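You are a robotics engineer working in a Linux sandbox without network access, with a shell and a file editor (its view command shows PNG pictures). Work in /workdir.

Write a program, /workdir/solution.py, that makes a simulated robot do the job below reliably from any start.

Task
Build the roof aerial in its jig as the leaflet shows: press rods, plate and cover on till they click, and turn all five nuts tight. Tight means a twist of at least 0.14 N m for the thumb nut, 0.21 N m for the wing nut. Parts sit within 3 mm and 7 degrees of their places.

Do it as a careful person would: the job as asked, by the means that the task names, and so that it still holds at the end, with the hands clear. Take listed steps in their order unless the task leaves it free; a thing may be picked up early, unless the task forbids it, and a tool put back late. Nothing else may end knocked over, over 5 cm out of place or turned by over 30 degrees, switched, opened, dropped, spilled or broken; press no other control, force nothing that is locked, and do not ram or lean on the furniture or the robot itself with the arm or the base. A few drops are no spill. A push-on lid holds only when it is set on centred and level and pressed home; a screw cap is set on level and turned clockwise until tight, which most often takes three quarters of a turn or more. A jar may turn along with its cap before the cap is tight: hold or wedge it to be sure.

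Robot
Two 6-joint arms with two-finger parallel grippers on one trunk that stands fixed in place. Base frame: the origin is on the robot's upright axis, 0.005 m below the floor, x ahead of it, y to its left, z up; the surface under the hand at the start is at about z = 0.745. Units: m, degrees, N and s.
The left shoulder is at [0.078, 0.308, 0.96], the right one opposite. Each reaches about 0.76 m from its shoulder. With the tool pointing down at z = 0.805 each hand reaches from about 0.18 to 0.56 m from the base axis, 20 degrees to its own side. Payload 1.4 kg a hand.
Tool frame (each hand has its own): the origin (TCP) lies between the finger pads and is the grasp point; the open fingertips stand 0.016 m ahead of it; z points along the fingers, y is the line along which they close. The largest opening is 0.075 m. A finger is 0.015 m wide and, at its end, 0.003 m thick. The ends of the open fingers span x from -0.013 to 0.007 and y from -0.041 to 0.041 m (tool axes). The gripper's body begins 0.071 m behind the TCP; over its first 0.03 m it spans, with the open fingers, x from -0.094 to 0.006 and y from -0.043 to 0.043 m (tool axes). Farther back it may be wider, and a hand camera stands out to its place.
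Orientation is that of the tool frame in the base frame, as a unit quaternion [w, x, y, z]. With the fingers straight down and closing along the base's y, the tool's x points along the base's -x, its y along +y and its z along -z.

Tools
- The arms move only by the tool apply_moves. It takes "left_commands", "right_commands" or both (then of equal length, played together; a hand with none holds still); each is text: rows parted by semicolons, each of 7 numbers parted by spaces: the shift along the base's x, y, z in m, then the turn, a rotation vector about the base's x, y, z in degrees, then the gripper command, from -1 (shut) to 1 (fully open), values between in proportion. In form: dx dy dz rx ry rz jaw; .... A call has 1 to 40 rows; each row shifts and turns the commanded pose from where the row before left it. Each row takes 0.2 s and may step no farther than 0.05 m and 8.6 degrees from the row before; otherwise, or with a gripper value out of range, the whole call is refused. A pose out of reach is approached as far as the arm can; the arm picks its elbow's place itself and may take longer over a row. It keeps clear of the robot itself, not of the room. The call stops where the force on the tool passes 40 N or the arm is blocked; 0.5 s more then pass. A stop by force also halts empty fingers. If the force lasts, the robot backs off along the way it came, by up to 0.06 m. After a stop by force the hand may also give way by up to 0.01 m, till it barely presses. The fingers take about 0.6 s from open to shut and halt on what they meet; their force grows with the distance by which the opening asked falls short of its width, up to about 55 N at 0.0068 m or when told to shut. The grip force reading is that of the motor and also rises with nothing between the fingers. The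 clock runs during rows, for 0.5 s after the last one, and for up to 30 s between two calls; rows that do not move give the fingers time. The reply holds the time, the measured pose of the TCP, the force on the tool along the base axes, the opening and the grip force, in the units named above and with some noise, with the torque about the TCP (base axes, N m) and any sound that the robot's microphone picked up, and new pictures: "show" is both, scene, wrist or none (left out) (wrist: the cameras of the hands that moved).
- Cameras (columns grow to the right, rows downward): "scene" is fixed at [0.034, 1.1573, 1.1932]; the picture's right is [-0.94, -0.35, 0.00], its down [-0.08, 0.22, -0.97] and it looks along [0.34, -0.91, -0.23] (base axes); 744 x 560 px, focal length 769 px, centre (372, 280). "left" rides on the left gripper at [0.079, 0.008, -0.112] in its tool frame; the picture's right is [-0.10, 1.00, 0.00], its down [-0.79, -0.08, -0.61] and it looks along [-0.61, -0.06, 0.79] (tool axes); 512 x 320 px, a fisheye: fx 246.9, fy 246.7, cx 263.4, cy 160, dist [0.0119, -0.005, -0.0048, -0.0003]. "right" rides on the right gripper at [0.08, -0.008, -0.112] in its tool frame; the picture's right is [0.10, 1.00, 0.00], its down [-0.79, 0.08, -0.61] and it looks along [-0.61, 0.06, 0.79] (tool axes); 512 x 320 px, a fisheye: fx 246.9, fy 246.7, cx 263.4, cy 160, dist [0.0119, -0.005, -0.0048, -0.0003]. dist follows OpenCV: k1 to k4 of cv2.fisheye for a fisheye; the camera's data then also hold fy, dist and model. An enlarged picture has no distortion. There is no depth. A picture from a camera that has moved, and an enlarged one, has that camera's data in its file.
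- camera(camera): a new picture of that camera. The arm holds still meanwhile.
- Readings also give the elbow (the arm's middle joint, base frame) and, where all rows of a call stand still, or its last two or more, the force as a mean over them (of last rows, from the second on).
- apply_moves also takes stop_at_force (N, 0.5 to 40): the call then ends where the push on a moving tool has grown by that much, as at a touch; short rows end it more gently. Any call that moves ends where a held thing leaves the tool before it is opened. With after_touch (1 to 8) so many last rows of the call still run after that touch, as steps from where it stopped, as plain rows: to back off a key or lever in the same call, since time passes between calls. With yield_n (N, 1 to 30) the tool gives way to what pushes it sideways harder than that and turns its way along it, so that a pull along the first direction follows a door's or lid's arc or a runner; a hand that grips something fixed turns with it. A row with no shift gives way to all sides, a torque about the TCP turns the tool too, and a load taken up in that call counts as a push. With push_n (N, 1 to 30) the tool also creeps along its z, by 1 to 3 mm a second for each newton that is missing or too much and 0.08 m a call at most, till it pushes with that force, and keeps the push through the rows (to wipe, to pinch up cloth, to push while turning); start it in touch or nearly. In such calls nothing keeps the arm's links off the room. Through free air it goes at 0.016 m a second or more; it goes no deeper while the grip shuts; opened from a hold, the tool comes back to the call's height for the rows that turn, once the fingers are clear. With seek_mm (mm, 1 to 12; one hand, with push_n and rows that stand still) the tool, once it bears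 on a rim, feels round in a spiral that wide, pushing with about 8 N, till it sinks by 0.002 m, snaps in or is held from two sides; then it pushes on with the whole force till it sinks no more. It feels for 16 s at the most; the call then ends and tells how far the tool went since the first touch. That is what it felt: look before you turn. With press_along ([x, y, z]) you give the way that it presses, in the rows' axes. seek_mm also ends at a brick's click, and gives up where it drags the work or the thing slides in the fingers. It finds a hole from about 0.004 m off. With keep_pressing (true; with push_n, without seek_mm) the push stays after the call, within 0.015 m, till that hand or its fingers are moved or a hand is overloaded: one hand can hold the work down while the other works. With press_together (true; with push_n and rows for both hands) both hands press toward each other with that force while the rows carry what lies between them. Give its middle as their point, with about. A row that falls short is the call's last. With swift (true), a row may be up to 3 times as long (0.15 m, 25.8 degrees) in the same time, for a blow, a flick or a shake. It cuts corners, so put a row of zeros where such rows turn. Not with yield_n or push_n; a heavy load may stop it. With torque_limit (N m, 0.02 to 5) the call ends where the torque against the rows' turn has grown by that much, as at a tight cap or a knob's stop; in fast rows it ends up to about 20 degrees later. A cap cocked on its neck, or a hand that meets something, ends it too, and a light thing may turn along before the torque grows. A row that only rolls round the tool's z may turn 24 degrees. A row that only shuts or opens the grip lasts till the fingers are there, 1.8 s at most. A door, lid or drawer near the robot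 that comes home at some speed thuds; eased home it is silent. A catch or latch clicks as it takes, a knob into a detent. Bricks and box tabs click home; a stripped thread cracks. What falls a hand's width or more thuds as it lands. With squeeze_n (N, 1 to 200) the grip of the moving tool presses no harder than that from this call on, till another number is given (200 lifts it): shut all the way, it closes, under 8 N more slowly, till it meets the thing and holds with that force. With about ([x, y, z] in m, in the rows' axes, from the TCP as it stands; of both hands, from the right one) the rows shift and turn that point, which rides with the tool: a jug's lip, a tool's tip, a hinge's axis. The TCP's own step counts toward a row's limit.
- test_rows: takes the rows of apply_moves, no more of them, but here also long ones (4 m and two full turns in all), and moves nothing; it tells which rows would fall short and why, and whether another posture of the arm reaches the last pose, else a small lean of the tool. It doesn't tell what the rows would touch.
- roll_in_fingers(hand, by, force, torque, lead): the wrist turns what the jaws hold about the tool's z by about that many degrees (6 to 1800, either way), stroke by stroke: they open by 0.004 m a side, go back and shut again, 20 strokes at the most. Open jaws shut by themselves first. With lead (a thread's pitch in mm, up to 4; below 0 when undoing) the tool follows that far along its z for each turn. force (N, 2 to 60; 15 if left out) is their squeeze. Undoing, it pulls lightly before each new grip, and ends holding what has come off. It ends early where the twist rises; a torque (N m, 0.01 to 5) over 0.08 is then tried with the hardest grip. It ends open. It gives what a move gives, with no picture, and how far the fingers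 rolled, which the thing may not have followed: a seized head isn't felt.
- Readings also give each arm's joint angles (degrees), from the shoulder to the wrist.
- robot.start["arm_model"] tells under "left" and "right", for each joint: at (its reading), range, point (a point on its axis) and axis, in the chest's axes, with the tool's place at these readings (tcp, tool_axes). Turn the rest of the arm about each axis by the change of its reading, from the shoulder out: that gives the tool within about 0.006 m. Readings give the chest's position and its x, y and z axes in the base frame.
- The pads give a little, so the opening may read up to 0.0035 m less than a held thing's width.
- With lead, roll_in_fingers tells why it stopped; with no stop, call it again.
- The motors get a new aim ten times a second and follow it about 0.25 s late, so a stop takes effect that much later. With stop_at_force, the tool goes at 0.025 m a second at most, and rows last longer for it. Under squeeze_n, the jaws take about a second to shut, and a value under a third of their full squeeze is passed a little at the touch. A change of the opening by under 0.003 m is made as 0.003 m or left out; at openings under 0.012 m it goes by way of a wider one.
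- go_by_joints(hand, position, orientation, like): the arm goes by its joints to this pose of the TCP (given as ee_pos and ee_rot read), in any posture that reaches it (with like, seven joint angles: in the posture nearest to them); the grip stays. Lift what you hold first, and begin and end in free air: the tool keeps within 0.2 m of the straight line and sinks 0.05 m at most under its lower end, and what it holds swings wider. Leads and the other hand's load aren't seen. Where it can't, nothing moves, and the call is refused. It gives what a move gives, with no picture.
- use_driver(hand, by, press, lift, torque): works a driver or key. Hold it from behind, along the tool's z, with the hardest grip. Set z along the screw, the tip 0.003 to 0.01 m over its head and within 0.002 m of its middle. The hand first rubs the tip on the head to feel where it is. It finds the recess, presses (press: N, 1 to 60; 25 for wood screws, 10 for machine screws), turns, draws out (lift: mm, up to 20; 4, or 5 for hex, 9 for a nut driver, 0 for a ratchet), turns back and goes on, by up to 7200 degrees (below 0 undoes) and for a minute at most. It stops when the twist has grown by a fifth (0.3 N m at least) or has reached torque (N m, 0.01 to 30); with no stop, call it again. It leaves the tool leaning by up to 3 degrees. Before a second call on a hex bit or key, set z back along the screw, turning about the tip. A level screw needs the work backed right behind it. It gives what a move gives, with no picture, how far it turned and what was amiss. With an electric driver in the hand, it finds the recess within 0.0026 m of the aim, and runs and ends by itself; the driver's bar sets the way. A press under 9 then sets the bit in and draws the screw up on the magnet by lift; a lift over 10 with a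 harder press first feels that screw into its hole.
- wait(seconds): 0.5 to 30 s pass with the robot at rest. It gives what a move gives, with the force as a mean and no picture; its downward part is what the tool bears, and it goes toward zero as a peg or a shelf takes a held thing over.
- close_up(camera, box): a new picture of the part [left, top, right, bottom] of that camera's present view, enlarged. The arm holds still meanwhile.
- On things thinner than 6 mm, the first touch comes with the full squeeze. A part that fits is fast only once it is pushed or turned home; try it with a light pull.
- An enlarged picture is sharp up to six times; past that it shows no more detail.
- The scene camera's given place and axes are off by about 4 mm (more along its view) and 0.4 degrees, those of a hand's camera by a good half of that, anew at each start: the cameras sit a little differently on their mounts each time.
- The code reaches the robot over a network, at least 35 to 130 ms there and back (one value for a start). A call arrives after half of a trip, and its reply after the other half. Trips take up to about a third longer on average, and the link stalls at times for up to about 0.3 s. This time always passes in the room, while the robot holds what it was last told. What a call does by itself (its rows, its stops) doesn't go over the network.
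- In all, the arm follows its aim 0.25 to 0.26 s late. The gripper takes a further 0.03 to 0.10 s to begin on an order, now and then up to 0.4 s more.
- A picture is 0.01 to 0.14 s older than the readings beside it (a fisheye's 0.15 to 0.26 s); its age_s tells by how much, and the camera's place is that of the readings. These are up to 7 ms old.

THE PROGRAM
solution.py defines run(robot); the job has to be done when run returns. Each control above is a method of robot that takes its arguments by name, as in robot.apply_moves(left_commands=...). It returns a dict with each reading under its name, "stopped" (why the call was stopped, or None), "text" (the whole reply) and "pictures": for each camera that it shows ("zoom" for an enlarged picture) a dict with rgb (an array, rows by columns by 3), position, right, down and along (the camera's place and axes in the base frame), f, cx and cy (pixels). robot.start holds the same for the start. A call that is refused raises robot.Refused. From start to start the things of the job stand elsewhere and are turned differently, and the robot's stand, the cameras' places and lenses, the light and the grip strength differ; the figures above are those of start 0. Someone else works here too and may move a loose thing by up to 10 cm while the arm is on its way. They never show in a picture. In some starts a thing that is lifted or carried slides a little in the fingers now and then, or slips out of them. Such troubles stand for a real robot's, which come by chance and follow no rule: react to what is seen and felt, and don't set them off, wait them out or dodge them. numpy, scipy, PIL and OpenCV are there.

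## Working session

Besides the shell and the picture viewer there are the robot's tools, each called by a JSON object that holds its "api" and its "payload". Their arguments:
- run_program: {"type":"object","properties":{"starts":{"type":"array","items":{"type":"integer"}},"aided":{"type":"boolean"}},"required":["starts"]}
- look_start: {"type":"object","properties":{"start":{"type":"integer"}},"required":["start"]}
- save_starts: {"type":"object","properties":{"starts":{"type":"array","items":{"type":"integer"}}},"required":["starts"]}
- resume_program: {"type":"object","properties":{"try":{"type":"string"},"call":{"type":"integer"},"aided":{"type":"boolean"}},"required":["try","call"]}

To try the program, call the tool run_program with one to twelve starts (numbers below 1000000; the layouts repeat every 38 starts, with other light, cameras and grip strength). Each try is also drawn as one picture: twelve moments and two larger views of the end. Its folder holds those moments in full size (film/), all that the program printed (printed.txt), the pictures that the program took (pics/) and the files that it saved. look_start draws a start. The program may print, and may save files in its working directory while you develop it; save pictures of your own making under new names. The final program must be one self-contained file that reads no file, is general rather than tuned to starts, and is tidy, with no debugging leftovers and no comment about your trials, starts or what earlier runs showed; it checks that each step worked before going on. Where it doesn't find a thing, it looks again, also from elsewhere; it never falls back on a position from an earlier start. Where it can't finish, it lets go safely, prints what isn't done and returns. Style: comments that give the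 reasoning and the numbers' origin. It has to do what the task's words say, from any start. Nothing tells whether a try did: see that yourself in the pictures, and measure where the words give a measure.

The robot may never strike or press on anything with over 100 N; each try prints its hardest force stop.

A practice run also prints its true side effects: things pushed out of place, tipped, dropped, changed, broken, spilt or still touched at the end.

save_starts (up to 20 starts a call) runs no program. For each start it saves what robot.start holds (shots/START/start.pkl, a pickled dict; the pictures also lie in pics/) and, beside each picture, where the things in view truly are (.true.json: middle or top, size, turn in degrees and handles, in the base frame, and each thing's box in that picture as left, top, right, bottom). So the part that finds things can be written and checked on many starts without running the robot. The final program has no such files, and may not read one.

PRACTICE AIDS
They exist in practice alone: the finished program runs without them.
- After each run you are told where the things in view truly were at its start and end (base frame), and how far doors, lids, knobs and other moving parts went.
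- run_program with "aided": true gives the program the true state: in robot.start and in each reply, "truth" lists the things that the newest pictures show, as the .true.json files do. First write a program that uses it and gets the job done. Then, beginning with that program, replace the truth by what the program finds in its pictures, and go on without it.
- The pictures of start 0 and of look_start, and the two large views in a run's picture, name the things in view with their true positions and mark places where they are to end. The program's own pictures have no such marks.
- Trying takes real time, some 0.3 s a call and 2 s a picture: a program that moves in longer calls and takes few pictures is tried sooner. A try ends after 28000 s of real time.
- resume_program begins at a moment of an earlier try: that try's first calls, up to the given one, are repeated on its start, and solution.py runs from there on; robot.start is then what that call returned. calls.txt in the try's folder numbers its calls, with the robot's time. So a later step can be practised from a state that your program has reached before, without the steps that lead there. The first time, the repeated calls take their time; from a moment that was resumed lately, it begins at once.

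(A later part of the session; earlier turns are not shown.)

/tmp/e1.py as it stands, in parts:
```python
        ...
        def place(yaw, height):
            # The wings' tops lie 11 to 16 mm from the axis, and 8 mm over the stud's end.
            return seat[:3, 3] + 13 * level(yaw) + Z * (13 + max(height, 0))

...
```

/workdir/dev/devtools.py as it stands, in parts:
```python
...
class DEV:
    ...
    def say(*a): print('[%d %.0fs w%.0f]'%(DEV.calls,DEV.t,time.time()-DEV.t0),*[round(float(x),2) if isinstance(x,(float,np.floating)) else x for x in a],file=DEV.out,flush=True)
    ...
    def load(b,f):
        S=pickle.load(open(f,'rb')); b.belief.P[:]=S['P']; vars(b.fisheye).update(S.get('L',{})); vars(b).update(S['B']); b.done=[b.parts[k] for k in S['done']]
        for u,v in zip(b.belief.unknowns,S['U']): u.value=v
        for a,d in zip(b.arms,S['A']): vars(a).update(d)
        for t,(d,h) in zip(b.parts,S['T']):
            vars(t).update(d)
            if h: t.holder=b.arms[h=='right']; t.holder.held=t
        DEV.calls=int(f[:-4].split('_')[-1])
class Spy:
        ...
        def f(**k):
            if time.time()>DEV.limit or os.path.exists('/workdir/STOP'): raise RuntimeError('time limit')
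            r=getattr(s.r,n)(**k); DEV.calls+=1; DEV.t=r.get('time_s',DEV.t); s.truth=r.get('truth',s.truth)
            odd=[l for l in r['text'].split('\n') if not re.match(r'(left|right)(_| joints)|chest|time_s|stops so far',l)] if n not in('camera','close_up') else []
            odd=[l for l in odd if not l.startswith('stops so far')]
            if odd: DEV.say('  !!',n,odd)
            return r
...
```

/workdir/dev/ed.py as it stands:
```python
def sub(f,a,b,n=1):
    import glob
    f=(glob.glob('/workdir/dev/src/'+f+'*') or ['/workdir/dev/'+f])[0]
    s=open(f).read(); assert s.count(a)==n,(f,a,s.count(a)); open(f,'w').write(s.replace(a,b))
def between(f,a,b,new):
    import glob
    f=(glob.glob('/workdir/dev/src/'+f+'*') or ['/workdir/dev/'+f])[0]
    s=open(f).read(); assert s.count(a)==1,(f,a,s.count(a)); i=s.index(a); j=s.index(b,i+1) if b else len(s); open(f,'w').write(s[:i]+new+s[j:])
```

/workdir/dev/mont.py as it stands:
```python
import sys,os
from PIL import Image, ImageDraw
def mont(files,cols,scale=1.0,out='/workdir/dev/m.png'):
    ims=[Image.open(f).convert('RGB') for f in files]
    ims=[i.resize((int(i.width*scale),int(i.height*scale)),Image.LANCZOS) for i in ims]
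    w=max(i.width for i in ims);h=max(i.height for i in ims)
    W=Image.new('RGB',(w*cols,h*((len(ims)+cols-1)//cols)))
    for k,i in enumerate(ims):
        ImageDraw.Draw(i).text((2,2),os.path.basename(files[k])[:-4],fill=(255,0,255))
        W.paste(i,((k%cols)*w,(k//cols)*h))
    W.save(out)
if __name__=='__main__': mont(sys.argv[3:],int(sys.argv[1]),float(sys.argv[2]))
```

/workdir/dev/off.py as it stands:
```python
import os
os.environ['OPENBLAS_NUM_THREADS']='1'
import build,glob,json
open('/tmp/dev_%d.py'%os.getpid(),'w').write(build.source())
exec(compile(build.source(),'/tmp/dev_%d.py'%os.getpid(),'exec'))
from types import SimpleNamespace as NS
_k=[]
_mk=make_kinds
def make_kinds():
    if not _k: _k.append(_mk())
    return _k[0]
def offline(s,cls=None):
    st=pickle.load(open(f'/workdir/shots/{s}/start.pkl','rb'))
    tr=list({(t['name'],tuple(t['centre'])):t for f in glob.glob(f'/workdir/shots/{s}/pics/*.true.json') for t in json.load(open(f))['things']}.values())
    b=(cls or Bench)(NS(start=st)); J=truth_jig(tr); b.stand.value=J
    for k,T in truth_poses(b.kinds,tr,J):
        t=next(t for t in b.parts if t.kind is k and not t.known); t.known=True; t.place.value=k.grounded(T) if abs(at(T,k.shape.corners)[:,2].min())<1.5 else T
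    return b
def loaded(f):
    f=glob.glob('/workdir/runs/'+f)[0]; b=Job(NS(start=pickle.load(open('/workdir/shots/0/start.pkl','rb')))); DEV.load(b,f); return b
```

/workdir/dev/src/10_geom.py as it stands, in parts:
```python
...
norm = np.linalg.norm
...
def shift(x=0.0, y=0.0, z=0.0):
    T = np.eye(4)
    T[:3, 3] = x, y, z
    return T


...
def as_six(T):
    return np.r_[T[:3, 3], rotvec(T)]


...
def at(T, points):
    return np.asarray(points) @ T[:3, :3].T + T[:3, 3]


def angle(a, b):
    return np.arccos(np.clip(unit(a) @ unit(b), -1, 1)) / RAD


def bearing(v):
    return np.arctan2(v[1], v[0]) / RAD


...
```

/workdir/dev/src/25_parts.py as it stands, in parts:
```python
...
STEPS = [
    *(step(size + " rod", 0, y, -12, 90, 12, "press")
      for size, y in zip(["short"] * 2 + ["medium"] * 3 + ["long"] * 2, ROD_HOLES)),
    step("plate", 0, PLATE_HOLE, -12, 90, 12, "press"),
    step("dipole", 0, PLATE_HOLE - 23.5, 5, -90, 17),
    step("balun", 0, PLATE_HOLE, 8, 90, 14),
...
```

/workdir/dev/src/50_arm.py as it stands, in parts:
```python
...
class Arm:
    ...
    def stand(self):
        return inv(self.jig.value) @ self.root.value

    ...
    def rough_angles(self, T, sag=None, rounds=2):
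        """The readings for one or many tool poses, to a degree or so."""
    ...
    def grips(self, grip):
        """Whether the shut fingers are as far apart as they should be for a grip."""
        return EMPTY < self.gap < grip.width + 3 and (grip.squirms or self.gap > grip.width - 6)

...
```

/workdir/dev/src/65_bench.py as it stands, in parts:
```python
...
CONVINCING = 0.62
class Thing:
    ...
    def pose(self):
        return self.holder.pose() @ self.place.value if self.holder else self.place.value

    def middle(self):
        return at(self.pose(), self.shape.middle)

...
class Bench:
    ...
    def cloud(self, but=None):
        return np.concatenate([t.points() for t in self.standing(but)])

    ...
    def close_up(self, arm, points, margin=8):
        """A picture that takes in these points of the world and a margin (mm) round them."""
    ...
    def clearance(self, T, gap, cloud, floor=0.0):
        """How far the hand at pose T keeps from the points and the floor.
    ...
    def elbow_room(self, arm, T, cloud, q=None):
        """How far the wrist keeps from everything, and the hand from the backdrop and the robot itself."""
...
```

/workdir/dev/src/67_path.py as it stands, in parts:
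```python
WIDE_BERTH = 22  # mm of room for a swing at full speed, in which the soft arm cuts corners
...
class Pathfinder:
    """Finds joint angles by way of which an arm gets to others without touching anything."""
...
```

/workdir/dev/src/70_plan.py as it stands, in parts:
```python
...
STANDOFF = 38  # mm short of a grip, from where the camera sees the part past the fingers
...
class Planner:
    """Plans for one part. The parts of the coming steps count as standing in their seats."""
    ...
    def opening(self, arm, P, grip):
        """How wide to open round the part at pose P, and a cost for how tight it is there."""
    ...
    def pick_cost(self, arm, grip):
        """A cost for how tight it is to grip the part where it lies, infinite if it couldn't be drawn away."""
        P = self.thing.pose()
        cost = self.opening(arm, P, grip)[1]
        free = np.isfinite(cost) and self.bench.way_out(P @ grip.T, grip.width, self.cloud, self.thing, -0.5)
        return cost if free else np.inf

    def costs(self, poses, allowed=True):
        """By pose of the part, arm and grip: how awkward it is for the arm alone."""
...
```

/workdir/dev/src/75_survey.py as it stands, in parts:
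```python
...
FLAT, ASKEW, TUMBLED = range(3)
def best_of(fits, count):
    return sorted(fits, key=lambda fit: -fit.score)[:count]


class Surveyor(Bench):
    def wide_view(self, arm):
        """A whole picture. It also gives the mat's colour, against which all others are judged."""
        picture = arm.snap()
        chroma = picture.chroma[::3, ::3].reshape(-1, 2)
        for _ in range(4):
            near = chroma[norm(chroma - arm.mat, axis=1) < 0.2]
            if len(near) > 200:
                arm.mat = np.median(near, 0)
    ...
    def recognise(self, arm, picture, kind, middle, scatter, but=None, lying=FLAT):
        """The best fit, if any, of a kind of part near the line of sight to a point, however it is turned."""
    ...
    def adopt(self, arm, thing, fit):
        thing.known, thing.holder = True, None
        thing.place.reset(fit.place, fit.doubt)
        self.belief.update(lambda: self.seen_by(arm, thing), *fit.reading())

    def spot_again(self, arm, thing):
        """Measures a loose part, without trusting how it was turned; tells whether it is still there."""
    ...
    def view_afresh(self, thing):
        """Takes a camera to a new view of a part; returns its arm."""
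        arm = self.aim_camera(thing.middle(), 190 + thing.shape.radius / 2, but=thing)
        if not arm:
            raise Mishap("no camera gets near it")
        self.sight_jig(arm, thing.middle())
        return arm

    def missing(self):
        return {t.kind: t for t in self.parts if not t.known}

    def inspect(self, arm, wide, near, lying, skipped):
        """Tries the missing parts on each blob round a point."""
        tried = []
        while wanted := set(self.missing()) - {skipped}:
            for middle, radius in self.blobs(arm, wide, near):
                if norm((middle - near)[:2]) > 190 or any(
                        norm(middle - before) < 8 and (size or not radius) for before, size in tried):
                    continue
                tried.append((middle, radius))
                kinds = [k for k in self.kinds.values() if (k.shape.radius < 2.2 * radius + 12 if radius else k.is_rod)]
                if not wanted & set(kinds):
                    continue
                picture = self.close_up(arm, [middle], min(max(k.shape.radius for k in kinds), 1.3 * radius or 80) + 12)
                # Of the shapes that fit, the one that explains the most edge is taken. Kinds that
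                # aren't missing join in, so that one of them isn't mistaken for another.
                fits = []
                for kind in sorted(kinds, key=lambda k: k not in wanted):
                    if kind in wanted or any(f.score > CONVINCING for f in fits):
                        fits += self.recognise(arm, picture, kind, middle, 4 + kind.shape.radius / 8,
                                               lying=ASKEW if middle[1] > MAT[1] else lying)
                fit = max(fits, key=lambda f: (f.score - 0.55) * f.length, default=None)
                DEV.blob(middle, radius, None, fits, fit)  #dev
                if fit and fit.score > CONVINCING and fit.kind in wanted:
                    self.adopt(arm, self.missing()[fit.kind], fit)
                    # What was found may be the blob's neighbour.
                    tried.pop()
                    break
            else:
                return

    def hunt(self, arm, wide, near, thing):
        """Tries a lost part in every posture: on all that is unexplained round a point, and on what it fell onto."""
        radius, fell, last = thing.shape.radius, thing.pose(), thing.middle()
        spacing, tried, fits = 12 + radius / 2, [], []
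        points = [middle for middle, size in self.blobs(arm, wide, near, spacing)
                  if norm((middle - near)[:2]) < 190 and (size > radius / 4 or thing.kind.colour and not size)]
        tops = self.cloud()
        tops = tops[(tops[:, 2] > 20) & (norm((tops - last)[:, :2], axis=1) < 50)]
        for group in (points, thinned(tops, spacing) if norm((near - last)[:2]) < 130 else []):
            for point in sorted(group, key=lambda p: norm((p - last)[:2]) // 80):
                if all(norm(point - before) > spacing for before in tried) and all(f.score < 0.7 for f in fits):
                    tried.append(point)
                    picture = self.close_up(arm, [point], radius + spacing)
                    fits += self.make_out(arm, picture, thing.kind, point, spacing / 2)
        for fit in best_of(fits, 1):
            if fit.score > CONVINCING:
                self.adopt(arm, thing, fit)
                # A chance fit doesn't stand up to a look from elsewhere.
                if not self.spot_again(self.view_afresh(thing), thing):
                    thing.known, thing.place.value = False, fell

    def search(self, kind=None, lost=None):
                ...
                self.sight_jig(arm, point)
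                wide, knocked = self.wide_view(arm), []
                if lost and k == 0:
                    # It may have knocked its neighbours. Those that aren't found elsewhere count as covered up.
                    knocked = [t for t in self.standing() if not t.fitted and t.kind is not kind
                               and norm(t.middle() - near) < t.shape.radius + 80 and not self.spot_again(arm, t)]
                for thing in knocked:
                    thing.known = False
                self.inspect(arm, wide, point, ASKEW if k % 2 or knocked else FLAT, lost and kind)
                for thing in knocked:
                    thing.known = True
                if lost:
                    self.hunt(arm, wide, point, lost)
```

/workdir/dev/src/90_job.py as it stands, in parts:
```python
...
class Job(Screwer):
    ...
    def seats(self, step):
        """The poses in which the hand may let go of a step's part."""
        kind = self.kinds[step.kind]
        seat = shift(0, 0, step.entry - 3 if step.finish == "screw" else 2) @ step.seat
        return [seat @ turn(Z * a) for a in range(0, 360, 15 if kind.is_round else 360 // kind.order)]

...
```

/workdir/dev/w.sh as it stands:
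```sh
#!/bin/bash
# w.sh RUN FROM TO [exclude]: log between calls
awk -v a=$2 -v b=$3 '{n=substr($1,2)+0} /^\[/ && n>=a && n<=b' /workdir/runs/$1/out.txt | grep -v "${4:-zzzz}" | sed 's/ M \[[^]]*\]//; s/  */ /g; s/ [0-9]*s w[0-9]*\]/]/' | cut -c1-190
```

```bash
cd /workdir/dev; ls ../runs/053_start53/state*; cat > t71.py <<'E'
from cases import *
b=loaded('053_start53/state_k*_247*')
t=min([t for t in b.parts if t.kind.name=='thumb nut'],key=lambda t:norm(t.middle()-[40,80,0])); step=STEPS[11]
print(as_six(b.stand.value),[a.zero.value for a in b.arms])
for o in b.parts: print(o.kind.name,o.fitted,o.middle())
p=Planner(b,t,b.seats(step))
c=p.costs([t.pose()]).reshape(2,-1)
P=t.pose()
for s,arm in enumerate(b.arms):
    ok=0
    for k in np.argsort(c[s])[:np.isfinite(c[s]).sum()]:
        g=p.grips[k]; T=P@g.T; back=T@shift(0,0,-STANDOFF)
        o=p.opening(arm,P,g)[1]
        ok+=1
        if ok<24 or np.isfinite(o): print(arm.side,k,'%.2f'%c[s,k],'yaw %.0f lean %.0f'%(bearing(T[:3,0]),angle(T[:3,2],-Z)),T[:3,2],o,'spare %.1f shut %.1f back %.1f open %.1f'%(min(b.elbow_room(arm,W,p.cloud) for W in (T,back)),b.clearance(T,g.width,p.cloud),b.clearance(back,g.width+14,p.cloud),b.clearance(T,g.width+6,p.cloud)),p.pick_cost(arm,g),arm.rough_angles(T))
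E
python t71.py | head -70
```

```text
../runs/053_start53/state_k0_177.pkl
../runs/053_start53/state_k10_667.pkl
../runs/053_start53/state_k1_247.pkl
../runs/053_start53/state_k2_300.pkl
../runs/053_start53/state_k3_344.pkl
../runs/053_start53/state_k4_413.pkl
../runs/053_start53/state_k5_451.pkl
../runs/053_start53/state_k6_497.pkl
../runs/053_start53/state_k7_549.pkl
../runs/053_start53/state_k8_598.pkl
../runs/053_start53/state_k9_622.pkl
../runs/053_start53/state_s_106.pkl
../runs/053_start53/state_x_722.pkl
[509.1  24.6 755.4   0.    0.1  -0.8] [array([-0.1, -0.1,  0.4, -1.3,  0. ,  4.5]), array([ 0. ,  0.3,  0.2, -2.3, -3.5,  1.6])]
short rod True [ -0.6 278.9  48. ]
short rod True [ -0.4 241.   48.1]
medium rod False [-126.9  480.7    9.1]
medium rod False [-84.7 340.4  13. ]
medium rod False [ 84.9 378.2  13. ]
long rod False [-83.7 378.2  13. ]
long rod False [ 85.1 416.4  13. ]
plate False [-117.9  265.2   16.9]
dipole False [   1.4 -340.1   15.3]
balun False [133.6 240.7  15.8]
thumb nut False [40.2 80.9  7.9]
thumb nut False [-40.   -4.9   8. ]
cover False [-92.1  78.2  15. ]
reflector False [  -0.6 -420.8   59.5]
washer False [51.9 82.3  3.7]
wing nut False [-139.  -270.2    9.5]
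saddle False [  78.8 -214.7    6.9]
strap False [ 140.3 -215.2   18.8]
wing nut False [-160.1 -112.3    7. ]
wing nut False [-42.8 -95.8   7. ]
left 196 0.81 yaw 152 lean 20 [ 0.3 -0.2 -0.9] inf spare 114.0 shut 1.5 back 2.6 open 0.8 inf [-21.6  59.8  62.5  39.7  -3.3 -11. ]
left 268 0.83 yaw -178 lean 20 [ 0.3  0.  -0.9] 0.0565000713099387 spare 118.0 shut 3.3 back 9.7 open 4.3 inf [-22.7  60.6  60.7  42.1   7.1  18.4]
left 124 0.90 yaw 122 lean 20 [ 0.2 -0.3 -0.9] inf spare 119.5 shut 0.9 back 3.8 open -1.6 inf [-20.5  62.   57.8  46.  -13.1 -40.8]
left 20 0.92 yaw -88 lean 20 [ 0.  -0.3 -0.9] inf spare 113.7 shut -5.7 back 7.4 open -7.6 inf [-11.   64.6  59.5  53.4 -20.3  98.6]
left 267 0.95 yaw -178 lean 30 [ 0.5  0.  -0.9] inf spare 132.9 shut 1.0 back 2.2 open 0.8 inf [-24.2  52.3  79.3  22.7  11.5  18.4]
left 195 0.96 yaw 152 lean 30 [ 0.4 -0.2 -0.9] inf spare 132.6 shut -3.1 back -0.4 open -3.5 inf [-21.1  51.1  82.1  18.8  -4.6 -10.7]
left 123 0.96 yaw 122 lean 30 [ 0.3 -0.4 -0.9] inf spare 132.5 shut -3.1 back -0.2 open -4.4 inf [-18.2  54.6  74.6  28.9 -19.8 -40.7]
left 19 0.97 yaw -88 lean 10 [ 0.  -0.2 -1. ] 0.8268223848684684 spare 119.9 shut 1.8 back 9.1 open 0.6 inf [-14.1  65.6  53.7  59.9 -10.5 101.1]
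left 339 0.99 yaw -148 lean 30 [ 0.4  0.3 -0.9] inf spare 132.2 shut -3.4 back -0.6 open -3.4 inf [-26.5  58.7  65.7  40.4  24.1  49.8]
left 21 1.05 yaw -88 lean 30 [ 0.  -0.5 -0.9] inf spare 96.5 shut -14.3 back 4.2 open -14.3 inf [ -8.2  65.3  63.1  48.1 -30.3  96.4]
left 340 1.06 yaw -148 lean 20 [ 0.3  0.2 -0.9] inf spare 113.7 shut 0.8 back 2.5 open 0.8 inf [-23.6  64.7  52.3  53.1  15.3  48.8]
left 51 1.21 yaw 92 lean 30 [ 0.  -0.5 -0.9] inf spare 126.0 shut -1.6 back 6.8 open -1.6 inf [-16.5  64.   55.   52.7 -29.3 -74. ]
left 338 1.23 yaw -148 lean 40 [ 0.5  0.3 -0.8] inf spare 133.1 shut -7.1 back -1.6 open -6.3 inf [-29.6  55.1  76.   28.5  33.2  49.8]
left 266 1.23 yaw -178 lean 40 [ 0.6  0.  -0.8] inf spare 133.4 shut -6.7 back -2.4 open -6.2 inf [-25.9  47.4  93.7   4.1  16.2  17.5]
left 194 1.24 yaw 152 lean 40 [ 0.6 -0.3 -0.8] inf spare 133.1 shut -7.8 back -2.5 open -6.7 inf [-20.6  46.   97.1  -1.1  -6.  -10.2]
left 122 1.24 yaw 122 lean 40 [ 0.3 -0.6 -0.8] inf spare 134.1 shut -7.5 back -1.6 open -6.7 inf [-15.9  50.1  87.7  12.3 -26.7 -39.5]
left 22 1.30 yaw -88 lean 40 [ 0.  -0.6 -0.8] inf spare 20.5 shut -15.2 back -11.1 open -15.2 inf [ -5.8  67.4  64.9  43.8 -40.3  94.7]
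left 50 1.34 yaw 92 lean 40 [ 0.  -0.6 -0.8] inf spare 121.6 shut -19.0 back 4.7 open -19.0 inf [-13.3  62.2  61.6  46.1 -39.3 -75.6]
left 52 1.44 yaw 92 lean 20 [ 0.  -0.3 -0.9] 0.4932023282823961 spare 128.3 shut 0.8 back 8.6 open 0.6 inf [-19.8  68.   45.6  60.8 -19.5 -72.1]
left 18 1.49 yaw -88 lean 0 [ 0. -0. -1.] 0.2403681843331099 spare 124.0 shut 2.6 back 9.9 open 2.6 inf [-17.3  68.9  44.7  68.2  -0.9 104.1]
left 337 1.58 yaw -148 lean 50 [ 0.7  0.4 -0.6] inf spare 129.1 shut -9.0 back -2.1 open -8.5 inf [-32.5  53.4  84.3  16.5  42.4  48.6]
left 265 1.58 yaw -178 lean 50 [ 0.8  0.  -0.6] inf spare 134.1 shut -20.6 back -3.0 open -20.6 inf [-27.6  45.4 104.9 -14.6  20.9  15.7]
left 121 1.59 yaw 122 lean 50 [ 0.4 -0.7 -0.6] inf spare 134.4 shut -9.6 back -20.5 open -9.6 inf [-13.5  48.2  98.1  -4.7 -33.6 -36.9]
right 338 1.49 yaw -148 lean 40 [ 0.5  0.3 -0.8] inf spare 129.0 shut -7.1 back -1.6 open -6.3 inf [38.9 69.9 49.5 23.5 -1.8 -8. ]
right 337 1.58 yaw -148 lean 50 [ 0.7  0.4 -0.6] inf spare 129.6 shut -9.0 back -2.1 open -8.5 inf [39.3 62.7 70.5 -0.3 -3.2 -7.2]
right 409 1.59 yaw -118 lean 50 [ 0.4  0.7 -0.6] inf spare 127.3 shut -9.0 back -3.5 open -8.3 inf [33.3 65.1 64.8  6.  24.  16.8]
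right 410 1.74 yaw -118 lean 40 [ 0.3  0.6 -0.8] inf spare 127.4 shut -6.5 back -1.8 open -6.7 inf [34.6 73.1 42.5 29.9 19.8 18.9]
right 265 1.79 yaw -178 lean 50 [ 0.8  0.  -0.6] inf spare 133.9 shut -20.6 back -3.0 open -20.6 inf [ 44.6  70.9  51.7  19.5 -28.6 -33.6]
```

```bash
cd /workdir/dev; grep "blob" ../runs/053_start53/out.txt | grep "\[('washer\|\[('thumb" | head -12| sed 's/  */ /g' | cut -c1-190; sed -n 1,50p devtools.py; cat src/60*
```

```text
[21 28s w157] blob 13 [55. 90.] 28 None [('washer', 0.77, 90, 100, 5), ('thumb nut', 0.66, 79), ('wing nut', 0.33, 117)]
[22 28s w165] blob 14 [-39. -8.] 17 None [('thumb nut', 0.81, 154, 99, 1), ('washer', 0.45, 142), ('wing nut', 0.41, 185)]
[23 28s w169] blob 15 [-29. 222.] 5 None [('thumb nut', 0.33, 62, 63, 0), ('wing nut', 0.29, 68)]
[28 47s w180] blob 18 [ -9. 285.] 5 None [('thumb nut', 0.49, 90, 89, 0), ('wing nut', 0.4, 111)]
[49 76s w375] blob 33 [-14. 235.] 9 None [('thumb nut', 0.41, 88, 85, 0), ('wing nut', 0.35, 92)]
[61 105s w447] blob 39 [ -76. -156.] 15 None [('thumb nut', 0.6, 145, 97, 0), ('wing nut', 0.38, 191)]
[64 105s w461] blob 42 [ -28. -141.] 6 None [('thumb nut', 0.27, 124, 31, 0)]
[70 111s w492] blob 46 [ -12. -281.] 12 None [('thumb nut', 0.46, 101, 88, 0)]
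[71 111s w493] blob 47 [ 76. -215.] 9 None [('thumb nut', 0.0, 137, 91, 0)]
[77 118s w535] blob 51 [ 235. -218.] 23 None [('thumb nut', 0.11, 166, 19, 0)]
[78 118s w536] blob 52 [ 76. -215.] 9 None [('thumb nut', 0.0, 137, 86, 0)]
[79 118s w537] blob 53 [ 180. -156.] 9 None [('thumb nut', 0.14, 164, 37, 0)]
# appended to development builds only
import os,sys,time,pickle
np.set_printoptions(suppress=True,linewidth=200,precision=1)
class DEV:
    out=sys.stdout; log=[]; meas=[]; n=0; calls=0; t=0; t0=time.time(); draw=True; fast=False; limit=1e99; dir='.'
    @staticmethod
    def say(*a): print('[%d %.0fs w%.0f]'%(DEV.calls,DEV.t,time.time()-DEV.t0),*[round(float(x),2) if isinstance(x,(float,np.floating)) else x for x in a],file=DEV.out,flush=True)
    @staticmethod
    def show(fit,tag):
        DEV.n+=1
        if not DEV.draw: return
        im=np.ascontiguousarray(fit.picture.rgb[...,::-1]).astype(np.uint8)
        for T,c in((fit.guess,(0,160,255)),(fit.T,(255,0,255))):
            f=copy.copy(fit); f.T=T
            for u in np.round(fit.picture.pixels(at(T,f.edges()[0]))).astype(int)[::2 if c[0]==0 else 1]: im[u[1]:u[1]+2,u[0]:u[0]+2]=c
        cv2.imwrite(DEV.dir+'/f%04d_%03d_%s.jpg'%(DEV.calls,DEV.n,tag.replace(' ','')),im)
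    @staticmethod
    def fit(bench,arm,thing,fit,guess,surprise):
        DEV.show(fit,thing.kind.name)
        if fit.score>0.4 and not thing.holder: DEV.meas.append(dict(call=DEV.calls,side=arm.side,thing=-1 if thing is bench.jig else bench.parts.index(thing),motors=arm.motors,play=arm.play,ja=getattr(arm,'reply')[arm.side+'_joint angles'],score=fit.score,read=fit.reading(),aim=arm.aim,held=bool(arm.held)))
        W=thing.pose(); c=shift(*(thing.shape.middle if thing is not bench.jig else (0,arm.pose()[1,3],46))); d=as_six(inv(guess.T@c)@fit.T@c)
        DEV.say('  fit',DEV.n,arm.side[0],thing.kind.name,'held' if thing.holder else '','sc',fit.score,'len',round(fit.length),'d',W[:3,:3]@d[:3],W[:3,:3]@d[3:],'sur',surprise)
    @staticmethod
    def plan(p,cost,m):
        if not m: return DEV.say('plan',p.thing.kind.name,'NONE',as_six(p.thing.pose()))
        P=p.thing.pose()
        DEV.say('plan',p.thing.kind.name,cost,m.arm.side,'final' if m.final else 'via',P[:3,3],'->',m.target[:3,3],'up %.0f %.0f'%(angle(P[:3,2],Z),angle(m.target[:3,2],Z)),'w',m.grip.width,'tip',at(m.grip.T,Z*16),'lean %.0f %.0f'%(angle((P@m.grip.T)[:3,2],-Z),angle((m.target@m.grip.T)[:3,2],-Z)))
    @staticmethod
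    def blob(middle,radius,kind,fits,fit):
        if fit: DEV.show(fit,'B%02d'%(fit.score*100)+fit.kind.name)
        DEV.say(' blob',DEV.n,middle[:2].round(),round(radius),kind and kind.name,[(f.kind.name,round(float(f.score),2),round(f.length),*(f.note if f is fit else())) for f in sorted(filter(None,fits),key=lambda f:-f.score)[:3]])
    @staticmethod
    def masks(rgb,masks,clear):
        if not DEV.draw or os.path.exists('m%04d.jpg'%DEV.calls): return
        o=np.zeros(rgb.shape,np.uint8)+60
        for (k,m),c in list(zip(masks,[(0,0,255),(0,255,255),(255,0,0),(255,255,255)]))[::-1]: o[m]=c
        o[~clear]//=4; cv2.imwrite('m%04d.jpg'%DEV.calls,np.vstack([rgb[...,::-1].astype(np.uint8),o]))
    @staticmethod
    def check(b):
        tr=list(truth_poses(b.kinds,b.robot.seen.values(),b.stand.value)) if b.robot.seen else []
        for t in b.parts:
            DEV.say('part',t.kind.name,t.known and (t.middle(),'z0 %.1f tilt %.0f yaw %.0f'%(at(t.pose(),t.shape.corners)[:,2].min(),angle(t.pose()[:3,2],Z),bearing(t.pose()[:3,1]))))
    @staticmethod
    def save(b,tag):
        S=dict(L=vars(b.fisheye),P=b.belief.P,U=[u.value for u in b.belief.unknowns],rests=b.rests,
            A=[{k:v for k,v in vars(a).items() if isinstance(v,(np.ndarray,float,int,bool))} for a in b.arms],
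            T=[({k:v for k,v in vars(t).items() if k not in('kind','shape','place','holder')},t.holder and t.holder.side) for t in b.parts],
            B={k:v for k,v in vars(b).items() if isinstance(v,(np.ndarray,float,int,bool))},done=[b.parts.index(t) for t in getattr(b,'done',[])])
        pickle.dump((DEV.log,DEV.meas),open('log.pkl','wb'))
        pickle.dump(S,open('state_%s_%d.pkl'%(tag,DEV.calls),'wb'))
# ----------------------------------------------------------------------------
# Fitting a shape's edges to a picture
# ----------------------------------------------------------------------------

class Fit:
    """A shape's pose T in a camera's axes, moved till its edges meet the picture's.

    spread is the covariance of the first guess. in_sight tells which points (camera
    axes) nothing hides. score is the share of the visible edges that were found.
    """

    def __init__(self, picture, shape, T, spread, in_sight):
        self.picture, self.shape, self.in_sight = picture, shape, in_sight
        self.guess, self.T, self.spread = T, T, spread
        self.stiffness = np.linalg.inv(spread)
        self.score = self.length = 0.0

    def edges(self, border=3, rough=False):
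        points, tangents, weights = self.shape.outline(inv(self.T)[:3, 3])
        keep = np.flatnonzero(self.picture.shows(at(self.T, points), border))
        if not rough:
            keep = keep[self.in_sight(at(self.T, points[keep]))]
        self.length, self.share = weights[keep].sum(), weights[keep].sum() / max(weights.sum(), 1)
        return points[keep], tangents[keep], weights[keep]

    def strain(self):
        away = as_six(inv(self.guess) @ self.T)
        return away @ self.stiffness @ away

    def shifted(self, count=1, rough=False):
        """Copies slid to where the edges match best within the spread, the best first."""
        points, tangents, weights = self.edges(-20, rough)
        if self.length < 8:
            return []
        uv, normals, _ = self.picture.trace(self.T, points, tangents)
        middle = np.average(points, 0, weights)
        _, ways, slopes = self.picture.trace(self.T, np.array([middle] * 2), self.T[:2, :3])
        slope = np.linalg.solve(ways, slopes)
        scatter = slope @ self.spread @ slope.T
        far = min(3 * np.sqrt(np.linalg.eigvalsh(scatter)[1]) + 4, 200)
        size = np.sqrt(np.var(uv, 0).sum())
        step = 2 if size < 30 and far < 70 else 4 if size < 90 or far < 50 else 8
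        reach = int(far / step) + 1
        scores = self.picture.shift_scores(uv, normals, weights / (self.length + 5), step, reach)
        moves = (np.indices(scores.shape)[::-1].transpose(1, 2, 0) - reach) * step
        scores = scores - 0.005 * ((moves @ np.linalg.inv(scatter + 4 * np.eye(2))) * moves).sum(2)
        peaks = np.argwhere(scores >= cv2.dilate(scores, np.ones((5, 5))))
        copies = []
        for peak in sorted(map(tuple, peaks), key=lambda p: -scores[p])[:count]:
            other = copy.copy(self)
            other.T = self.T @ nudge(self.spread @ slope.T @ np.linalg.solve(scatter, moves[peak]))
            other.score, other.blur = scores[peak], step
            copies.append(other)
        return copies

    def refine(self):
        blur = 1.5 * self.blur
        while True:
            points, tangents, weights = self.edges()
            if self.length < 8:
                self.score = 0.0
                return self
            uv, normals, slopes = self.picture.trace(self.T, points, tangents)
            offsets, clear = self.picture.edges_near(uv, normals, int(3 * blur + 2))
            away, step = as_six(inv(self.guess) @ self.T), np.zeros(6)
            for _ in range(6):
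                # Each sample is drawn to the edges near it, the more the clearer and nearer.
                misses = offsets - (slopes @ step)[:, None]
                pull = clear * np.exp(-0.5 * (misses / blur) ** 2)
                total = pull.sum(1) + 1e-9
                found = weights * total / (total + 0.15)
                # Errors along an edge go together, so 10 mm of it count as one reading.
                trust = found / blur ** 2 / 10
                self.information = slopes.T @ (slopes * trust[:, None])
                self.pull = slopes.T @ (trust * (pull * misses).sum(1) / total)
                step += np.linalg.solve(self.information + self.stiffness,
                                        self.pull - self.stiffness @ (away + step))
            self.T = self.T @ nudge(step)
            self.score = found.sum() / (self.length + 5)
            if blur < 1.3:
                return self
            blur = max(blur * 0.6, 1.2)

    def best(self):
        """The best fit from several starts, also turned about the least known axis."""
        variances, axes = np.linalg.eigh(self.spread[3:, 3:])
        sigma = np.sqrt(variances[2])
        way = self.spread[:, 3:] @ axes[:, 2] / variances[2]
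        # A step of turn moves the shape's rim by about ten pixels.
        radius = min(self.shape.radius * self.picture.f[0] / norm(self.T[:3, 3]), 300)
        step = 10 / radius / RAD
        count = min(round(2.5 * sigma / step), 30)
        starts = []
        for k in range(-count, count + 1):
            self.T = self.guess @ nudge(way * k * step)
            starts += self.shifted(2)
        starts.sort(key=lambda fit: 0.004 * fit.strain() - fit.score)
        fits = [fit.refine() for fit in starts[:3]]
        return max(fits, key=lambda fit: fit.score - 0.004 * fit.strain(), default=self)

    def silhouette(self, step):
        """Which blocks of step x step pixels the shape covers."""
        mask = np.zeros(self.picture.size[::-1] // step, np.uint8)
        for solid in self.shape.solids:
            cells = self.picture.pixels(at(self.T, solid.points)) // step
            cv2.fillConvexPoly(mask, cv2.convexHull(cells.clip(-9999, 9999).astype(np.int32)), 1)
        return mask

    def reading(self):
        """The pose by the picture alone, and its covariance."""
        noise = np.linalg.inv(self.information + np.diag(about(50, 50) ** -2.0))
        T = self.T @ nudge((noise @ self.pull).clip(-3, 3))
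        # The models are true to 0.1 mm or so, which tells most on a small thing's distance.
        eye = inv(self.T)[:3, 3] - self.shape.middle
        depth = eye * 0.1 / min(self.shape.radius, 60)
        noise += covariance(about(0.1, 0.15 / min(self.shape.radius, 60) / RAD))
        noise[:3, :3] += np.outer(depth, depth)
        return T, noise
```

```bash
cd /workdir/dev; R=../runs/053_start53; ./w.sh 053_start53 673 683; grep -n "blob.*\[('thumb nut', 0.[678]" $R/out.txt | head -4 | cut -c1-200; python mont.py 3 0.8 $R/f0021_* $R/f0673_* $R/f0676_* $R/f0680_* $R/f0682_*; python - <<'E'
import pickle,numpy as np
np.set_printoptions(precision=1,suppress=True)
L=pickle.load(open('/workdir/runs/053_start53/log.pkl','rb'))[0]
for e in L:
    if 673<=e['call']<=683: print(e['call'],e['n'],e['goal'],e['q']-e['goal'])
E
```

```text
[673] fit 303 l thumb nut sc 0.77 len 139 d [-0.1 1.2 0.1] [-0. -0.1 -0.4] sur 1.54
[673] plan thumb nut NONE [42.1 83.7 -0.3 -0.4 -0.3 1.5]
[673] push left [ 56.8 75.5 26.1 -2. 159.6 11.2] [-12. 0. 0.]
[673] swing left 3 10
[676] fit 304 l jig sc 0.7 len 42 d [ 1.5 -0. 1. ] [ 0. 0. -0.] sur 1.2
[678] lift [0. 0. 3.] [-6.5 -2.7 40.3]
[680] fit 305 l thumb nut sc 0.69 len 31 d [ 5.2 3.2 -0. ] [ 0. -0. 0.7] sur 1.16
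[680] plan thumb nut NONE [39.1 86.7 -0.3 -0.4 -0.3 2.1]
[680] aim left [39. 86.7 7.7] 0.62 [ -8.9 54.8 53.9 67.7 -35.1 -84.3] 0.0
[680] swing left 3 22
[682] fit 306 l jig sc 0.38 len 298 d [-0. 0.4 -0.1] [-0. 0. 0.] sur None
[683] fit 307 l thumb nut sc 0.25 len 138 d [ 1. -0.4 -0.1] [-0.1 -0.1 -0. ] sur None
[683] blob 308 [39. 87.] 0 None [('thumb nut', 0.25, 136, 99, 0)]
[683] blob 309 [39. 87.] 1 None [('thumb nut', 0.27, 131, 99, 0)]
[683] blob 310 [39. 87.] 2 None [('thumb nut', 0.49, 138, 93, 0)]
[683] fit 311 l thumb nut sc 0.25 len 138 d [ 1. -0.4 -0.1] [-0.1 -0.1 -0. ] sur None
[683] MISHAP it has moved
[683] aim left [39. 86.7 8. ] 1.09 [-21.8 40.9 70.1 58.8 9.3 106.5] 0.0
[683] swing left 1 22
16:[22 28s w165]  blob 14 [-39.  -8.] 17 None [('thumb nut', 0.81, 154, 99, 1), ('washer', 0.45, 142), ('wing nut', 0.41, 185)]
54:[61 105s w447]  blob 39 [ -76. -156.] 15 None [('thumb nut', 0.6, 145, 97, 0), ('wing nut', 0.38, 191)]
99:[106 151s w618]  blob 72 [41. 86.] 26 None [('thumb nut', 0.79, 161, 97, 0), ('washer', 0.42, 142), ('strap', 0.34, 384)]
777:[706 1137s w2541]  blob 350 [34. 36.] 2 None [('thumb nut', 0.65, 107, 71, 0)]
675 18 [-25.   70.5  36.   59.4  14.8  19.5] [ 0.1  0.4 -0.9  0.1 -0.1  0.1]
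677 4 [-24.6  74.1  31.7  59.9  14.7  19. ] [ 0.   0.3 -1.1  0.5 -0.   0.1]
678 5 [-25.1  68.6  42.8  54.6  14.8  19.6] [ 0.2  0.3 -0.5 -1.   0.2 -0.2]
679 7 [-25.6  64.9  40.7  60.4  14.9  20.1] [ 0.2 -0.2  0.2 -0.3 -0.  -0.3]
681 13 [ -9.   54.1  53.5  67.7 -35.5 -84.2] [ 0.2  0.3 -0.1 -0.  -0.1 -0.5]
```

View /workdir/dev/m.png

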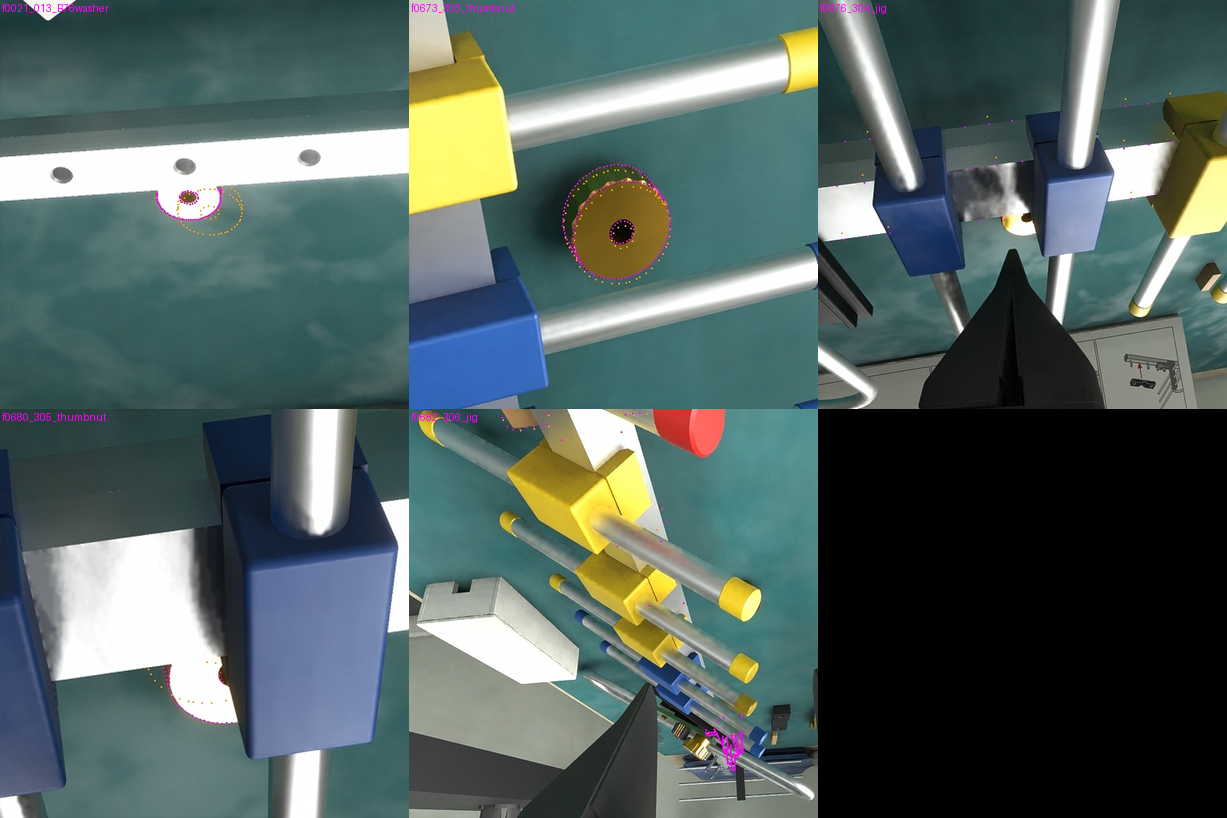

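```bash
cd /workdir/dev; cat src/67*; cat > t75.py <<'E'
from cases import *
b=loaded('053_start53/state_k10*')
L=pickle.load(open('/workdir/runs/053_start53/log.pkl','rb'))[0]
e=[e for e in L if e['call']==681][0]
arm=b.arms[0]; arm.play*=0; arm.motors=e['first']; arm.goal=[e for e in L if e['call']==679][0]['goal']; arm.gap=0; arm.opening=75
way,m=Pathfinder(b,arm,e['goal']).way(); print(m)
st=arm.goal; cl=b.cloud()
for w in way:
    for t in np.linspace(0,1,6):
        T=arm.pose(st+(w-st)*t); print(at(T,Z*16),'%.1f %.1f'%(b.clearance(T,0,cl),b.clearance(T,75,cl)))
    st=w; print()
E
python t75.py
```

```text
WIDE_BERTH = 22  # mm of room for a swing at full speed, in which the soft arm cuts corners
SWEEP = np.array([8, 8, 5, 4, 3, 2])  # about how many mm a degree of each joint moves the hand


class Pathfinder:
    """Finds joint angles by way of which an arm gets to others without touching anything."""

    def __init__(self, bench, arm, end):
        self.bench, self.arm, self.start, self.end = bench, arm, arm.goal, end
        self.cloud = bench.cloud()[::2]

    def room(self, q, margin):
        """How far the arm, its hand and what that holds keep from everything."""
        arm, T = self.arm, self.arm.pose(q)
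        gap = arm.gap if arm.held else (max if margin == WIDE_BERTH else min)(arm.gap, arm.opening)
        room = min(self.bench.clearance(T, gap, self.cloud), 2 * self.bench.elbow_room(arm, T, self.cloud, q) + 12)
        if arm.held:
            P, shape = T @ arm.held.place.value, arm.held.shape
            near = self.cloud[norm(self.cloud - at(P, shape.middle), axis=1) < shape.radius + margin]
            room = min(at(P, shape.corners)[:, 2].min(), shape.distance(at(inv(P), near)).min(initial=room))
        return room

    def leg_test(self, margin):
        """A function that tells whether a leg keeps a margin; near the way's ends, less will do."""
        def palm(q):
            return at(self.arm.pose(q), PALM.corners[::4])

        ends = [(palm(q), min(self.room(q, margin), 2) - 3) for q in (self.start, self.end)]

        def need(q):
            here = palm(q)
            return min(margin, *(least + norm(here - end, axis=1).mean() * margin / 65 for end, least in ends))

        def is_clear(a, b):
            steps = np.linspace(b, a, int(abs(b - a) @ SWEEP / (margin + 5)) + 2, endpoint=False)
            return all(self.room(q, margin) >= need(q) for k in (0, 2, 1, 3) for q in steps[k::4])

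        return is_clear

    def angles(self, T):
        return self.arm.angles(T).clip(LOWEST + [3, 3, 17, 3, 3, 3], HIGHEST - 3)

    def raised(self, q, height):
        T = self.arm.pose(q)
        inward = (self.arm.stand() - T)[:3, 3] * [1, 1, 0]
        lift = Z + unit(inward) * np.clip((norm(inward) - 330) / 500, -0.3, 0.5)
        return self.angles(shift(*lift * (height - T[2, 3])) @ T) if height > T[2, 3] + 5 else q

    def overhead(self, is_clear):
        """Yields the straight way and those up, over and down, as far as they are clear."""
        start, end = self.start, self.end
        ways = [[end]]
        for height in (100, 130, 160, 200, 250, 300):
            a, b = self.raised(start, height), self.raised(end, height)
            ways += [[self.raised((start + end) / 2, height), end], [a, b, end],
                     [a, self.raised((a + b) / 2, height + 20), b, end]]
        for way in ways:
            way = [q for q, last in zip(way, [start, *way]) if q is not last]
            if all(map(is_clear, [start, *way], way)):
                yield way

    def winding(self, is_clear):
        """Yields the ways that come of growing trees of random legs from both ends till they meet."""
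        random = np.random.default_rng(0)
        trees = [[self.start]], [[self.end]]
        for k in range(1500):
            own, other = trees[k % 2], trees[1 - k % 2]
            branch = own[random.integers(len(own), size=2).max()]
            T = self.arm.pose(branch[-1] + (HOME - branch[-1]) * random.uniform(0, 0.15, 6))
            q = self.angles(shift(*random.normal(Z * 20, 25)) @ T @ turn(random.normal(0, 8, 3)))
            if is_clear(branch[-1], q):
                own.append(branch + [q])
                meeting = min(other[-8:], key=lambda stops: abs(stops[-1] - q) @ SWEEP * random.uniform(1, 2))
                if is_clear(q, meeting[-1]):
                    stops = (own[-1] + meeting[::-1])[::-1 if k % 2 else 1]
                    kept = [0]
                    while kept[-1] < len(stops) - 1:
                        kept.append(next((n for n in range(len(stops) - 1, kept[-1] + 1, -1)
                                          if is_clear(stops[kept[-1]], stops[n])), kept[-1] + 1))
                    yield [stops[n] for n in kept[1:]]

    def way(self):
        """The stops on a clear way, and the margin that it keeps."""
        for margin, ways in ((WIDE_BERTH, self.overhead), (10, self.overhead), (10, self.winding),
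                             (4, self.overhead), (3, self.winding)):
            for way in ways(self.leg_test(margin)):
                return way, margin
        raise Mishap("the arm has no clear way")

22
[44.9 75.2 52.3] 7.8 8.6
[42.6 76.1 59. ] 7.0 8.1
[40.3 77.1 65.6] 6.9 7.1
[37.8 78.1 72.2] 10.6 8.3
[35.2 79.1 78.7] 15.3 11.8
[32.6 80.2 85.1] 19.2 16.4

[32.6 80.2 85.1] 19.2 16.4
[26.4 90.3 88.2] 19.3 16.3
[21.4 99.8 91.8] 22.9 20.9
[ 17.4 108.6  95.7] 53.5 53.5
[ 14.6 116.3  99.9] 65.0 64.3
[ 12.9 122.9 104.5] 65.8 65.8

[ 12.9 122.9 104.5] 65.8 65.8
[ 14.9 127.3 100.9] 49.2 40.7
[ 17.9 130.5  98. ] 33.7 33.7
[ 21.6 132.6  96. ] 29.8 22.2
[ 25.9 133.5  95.2] 32.4 30.2
[ 30.9 133.5  95.9] 32.4 32.3
```

```bash
cd /workdir/dev; cat > e.py <<'E'
from ed import *
sub('67', '''        gap = arm.gap if arm.held else (max if margin == WIDE_BERTH else min)(arm.gap, arm.opening)
        room = min(self.bench.clearance(T, gap, self.cloud), 2 * self.bench.elbow_room(arm, T, self.cloud, q) + 12)
''', '''        gaps = [arm.gap] if arm.held else sorted([arm.gap, arm.opening])[:1 + (margin == WIDE_BERTH)]
        room = min(*(self.bench.clearance(T, gap, self.cloud) for gap in gaps),
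                   2 * self.bench.elbow_room(arm, T, self.cloud, q) + 12)
''')
sub('67', '''        for margin, ways in ((WIDE_BERTH, self.overhead), (10, self.overhead), (10, self.winding),
                             (4, self.overhead), (3, self.winding)):
''', '''        # At full speed the fingers open as the arm sets off; between two rods they would lift the aerial out.
        roomy = all(self.bench.clearance(self.arm.pose(), gap, self.cloud) > 6
                    for gap in np.arange(self.arm.gap + 3, self.arm.opening, 6))
        for margin, ways in [(WIDE_BERTH, self.overhead)] * roomy + [
                (10, self.overhead), (10, self.winding), (4, self.overhead), (3, self.winding)]:
''')
sub('75', '''class Surveyor(Bench):''', '''def evidence(fit):
    """By how many mm of edge a fit does better than chance."""
    return (fit.score - 0.55) * fit.length


class Surveyor(Bench):''')
sub('75', '''    def inspect(self, arm, wide, near, lying, skipped):
        """Tries the missing parts on each blob round a point."""
        tried = []
''', '''    def make_sure(self, thing):
        """Looks at a find from elsewhere: chance fits don't stand up to that, nor does one kind pass for another."""
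        arm = self.view_afresh(thing)
        picture = self.close_up(arm, [thing.middle()], thing.shape.radius + 25)
        fits = [fit for kind in self.kinds.values() if kind.is_round and thing.kind.is_round
                for fit in self.recognise(arm, picture, kind, thing.middle(), 10, thing)]
        rival = next((f for f in best_of(fits, 1) if f.kind is not thing.kind and f.score > CONVINCING + 0.06), None)
        thing.known = not rival and self.spot_again(arm, thing)
        DEV.say("made sure", thing.kind.name, thing.known, [(f.kind.name, round(float(f.score), 2)) for f in fits])  #dev
        if rival and rival.kind in self.missing():
            self.adopt(arm, self.missing()[rival.kind], rival)

    def inspect(self, arm, wide, near, lying, skipped):
        """Tries the missing parts on each blob round a point; returns the doubtful finds."""
        tried, doubtful = [], []
''')
sub('75', '''                fit = max(fits, key=lambda f: (f.score - 0.55) * f.length, default=None)''', '''                fit = max(fits, key=evidence, default=None)''')
sub('75', '''                    self.adopt(arm, self.missing()[fit.kind], fit)
                    # What was found may be the blob's neighbour.
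                    tried.pop()
                    break
            else:
                return
''', '''                    thing = self.missing()[fit.kind]
                    self.adopt(arm, thing, fit)
                    # In full view, even a nut gives 25 to 40.
                    doubtful += [thing] * int(evidence(fit) < 27)
                    # What was found may be the blob's neighbour.
                    tried.pop()
                    break
            else:
                break
        return doubtful
''')
sub('75', '''                # A chance fit doesn't stand up to a look from elsewhere.
                if not self.spot_again(self.view_afresh(thing), thing):
                    thing.known, thing.place.value = False, fell
''', '''                self.make_sure(thing)
                if not thing.known:
                    thing.place.value = fell
''')
sub('75', '''                self.inspect(arm, wide, point, ASKEW if k % 2 or knocked else FLAT, lost and kind)
''', '''                doubtful = self.inspect(arm, wide, point, ASKEW if k % 2 or knocked else FLAT, lost and kind)
''')
sub('75', '''                    self.hunt(arm, wide, point, lost)
''', '''                    self.hunt(arm, wide, point, lost)
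                for thing in doubtful:
                    self.make_sure(thing)
''')
E
python e.py; grep -n "STEP 1[56]" ../runs/053_start80/out.txt; ./w.sh 053_start80 880 945 "settle\|blob" | head -120
```

```text
911:[775 1220s w2402] STEP 15 wing nut
976:[829 1306s w2553] STEP 16 saddle
[882] sink 23 [13.7 -3.6 27. -0.6 -3.2 -0.8] F [1.1, -0.7, 2.4] gap 23.2
[885] fit 420 r jig sc 0.78 len 99 d [-1.2 -0.1 0.2] [ 0. -0. -0.1] sur 1.78
[885] fit 421 r saddle held sc 0.48 len 288 d [-0.1 0.2 -0.5] [-2. -0.2 0.3] sur 1.76
[885] seen [14.5 -3.7 30. -0.8 -3.2 -0.8] F [0.9, 0.7, -1.4] gap 23.2
[891] sink 23 [13.7 -4.4 27. -0.4 -2.9 -0.8] F [2.1, -0.3, 3.0] gap 23.2
[894] fit 422 r jig sc 0.76 len 100 d [-1.2 -0.2 0.2] [ 0. -0. -0.1] sur 1.74
[894] fit 423 r saddle held sc 0.49 len 290 d [-0.1 0.3 -1.2] [-4.3 -0.2 0.3] sur 3.3
[894] seen [14.6 -3.3 29.8 -1.4 -3.2 -0.5] F [1.3, 0.2, -0.7] gap 23.2
[900] sink 23 [13.5 -1.9 26.1 -0.4 -2.9 -0.6] F [2.0, -1.7, 3.5] gap 23.2
[901] sink 22 [13.5 -1.7 26. -0.2 -3. -0.6] F [1.2, -0.6, 3.5] gap 23.2
[904] fit 424 r jig sc 0.72 len 98 d [-1.1 0.4 0.2] [ 0. -0. -0.] sur 1.94
[904] fit 425 r saddle held sc 0.47 len 292 d [-0.1 0.3 -1.4] [-4.8 0.1 0.3] sur 3.82
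[904] seen [14. -2.3 29.9 -0.8 -3.2 -0.7] F [2.8, -0.6, 0.6] gap 23.2
[910] sink 23 [13.3 -3. 26.1 -0.4 -3.2 -0.9] F [1.5, 0.1, 3.3] gap 23.2
[911] sink 22 [13.2 -3.3 25.7 -0.3 -3.1 -0.9] F [4.7, -0.1, 2.1] gap 23.2
[912] sink 1 [16.3 0.8 22.6 1.3 -4. -0.9] F [1.6, -2.4, 13.6] gap 23.2
[913] sink -0 [16.5 1.2 22.6 1.5 -4.2 -0.8] F [2.0, 0.1, 12.6] gap 23.2
[916] fit 426 r jig sc 0.67 len 101 d [-1.6 -1.5 0.1] [-0. -0.1 -0.1] sur 3.39
[916] fit 427 r saddle held sc 0.49 len 292 d [-0.1 0.4 -0.8] [-3.6 -0.2 0.3] sur 3.23
[916] seen [14.1 -1.6 30.8 0. -2.9 -0.5] F [2.6, 0.7, -0.8] gap 23.2
[922] sink 23 [13.7 -2.3 25.2 -0. -2.9 -0.9] F [3.4, -0.3, 3.0] gap 23.2
[923] sink 1 [16.4 -1.4 24.1 0.7 -3.7 -1. ] F [0.3, -2.0, 12.8] gap 23.2
[924] sink -0 [16.1 -1.2 23.9 0.8 -3.8 -0.7] F [1.9, -2.2, 13.9] gap 23.2
[927] fit 428 r jig sc 0.69 len 95 d [-1.1 -0.3 0.2] [-0. -0. -0.1] sur 1.68
[927] fit 429 r saddle held sc 0.5 len 292 d [-0.1 0.4 -0.8] [-3.8 -0.1 0.3] sur 3.4
[927] seen [14.1 -1.1 30.3 -0.4 -3.3 -0.4] F [2.2, 0.1, -1.3] gap 23.2
[933] sink 23 [13.6 -1.5 25.1 -0.3 -2.9 -0.7] F [3.0, -1.1, 3.9] gap 23.2
[934] sink 1 [16.7 -1. 24.3 1. -4.1 -1.4] F [1.6, -2.5, 14.6] gap 23.2
[935] sink -0 [16.6 -0.8 24.1 1.1 -4.1 -1.4] F [0.6, -3.6, 16.1] gap 23.2
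[938] fit 430 r jig sc 0.72 len 100 d [-1.4 -0.8 0.2] [-0. -0.1 -0.1] sur 2.41
[938] fit 431 r saddle held sc 0.46 len 290 d [-0.2 0. -2.1] [-5.1 -0.5 0.5] sur 4.79
[938] seen [13.9 -3. 30.9 -1. -3.2 -0.3] F [2.5, 0.3, 0.1] gap 23.2
[942] Traceback (most recent call last):
```

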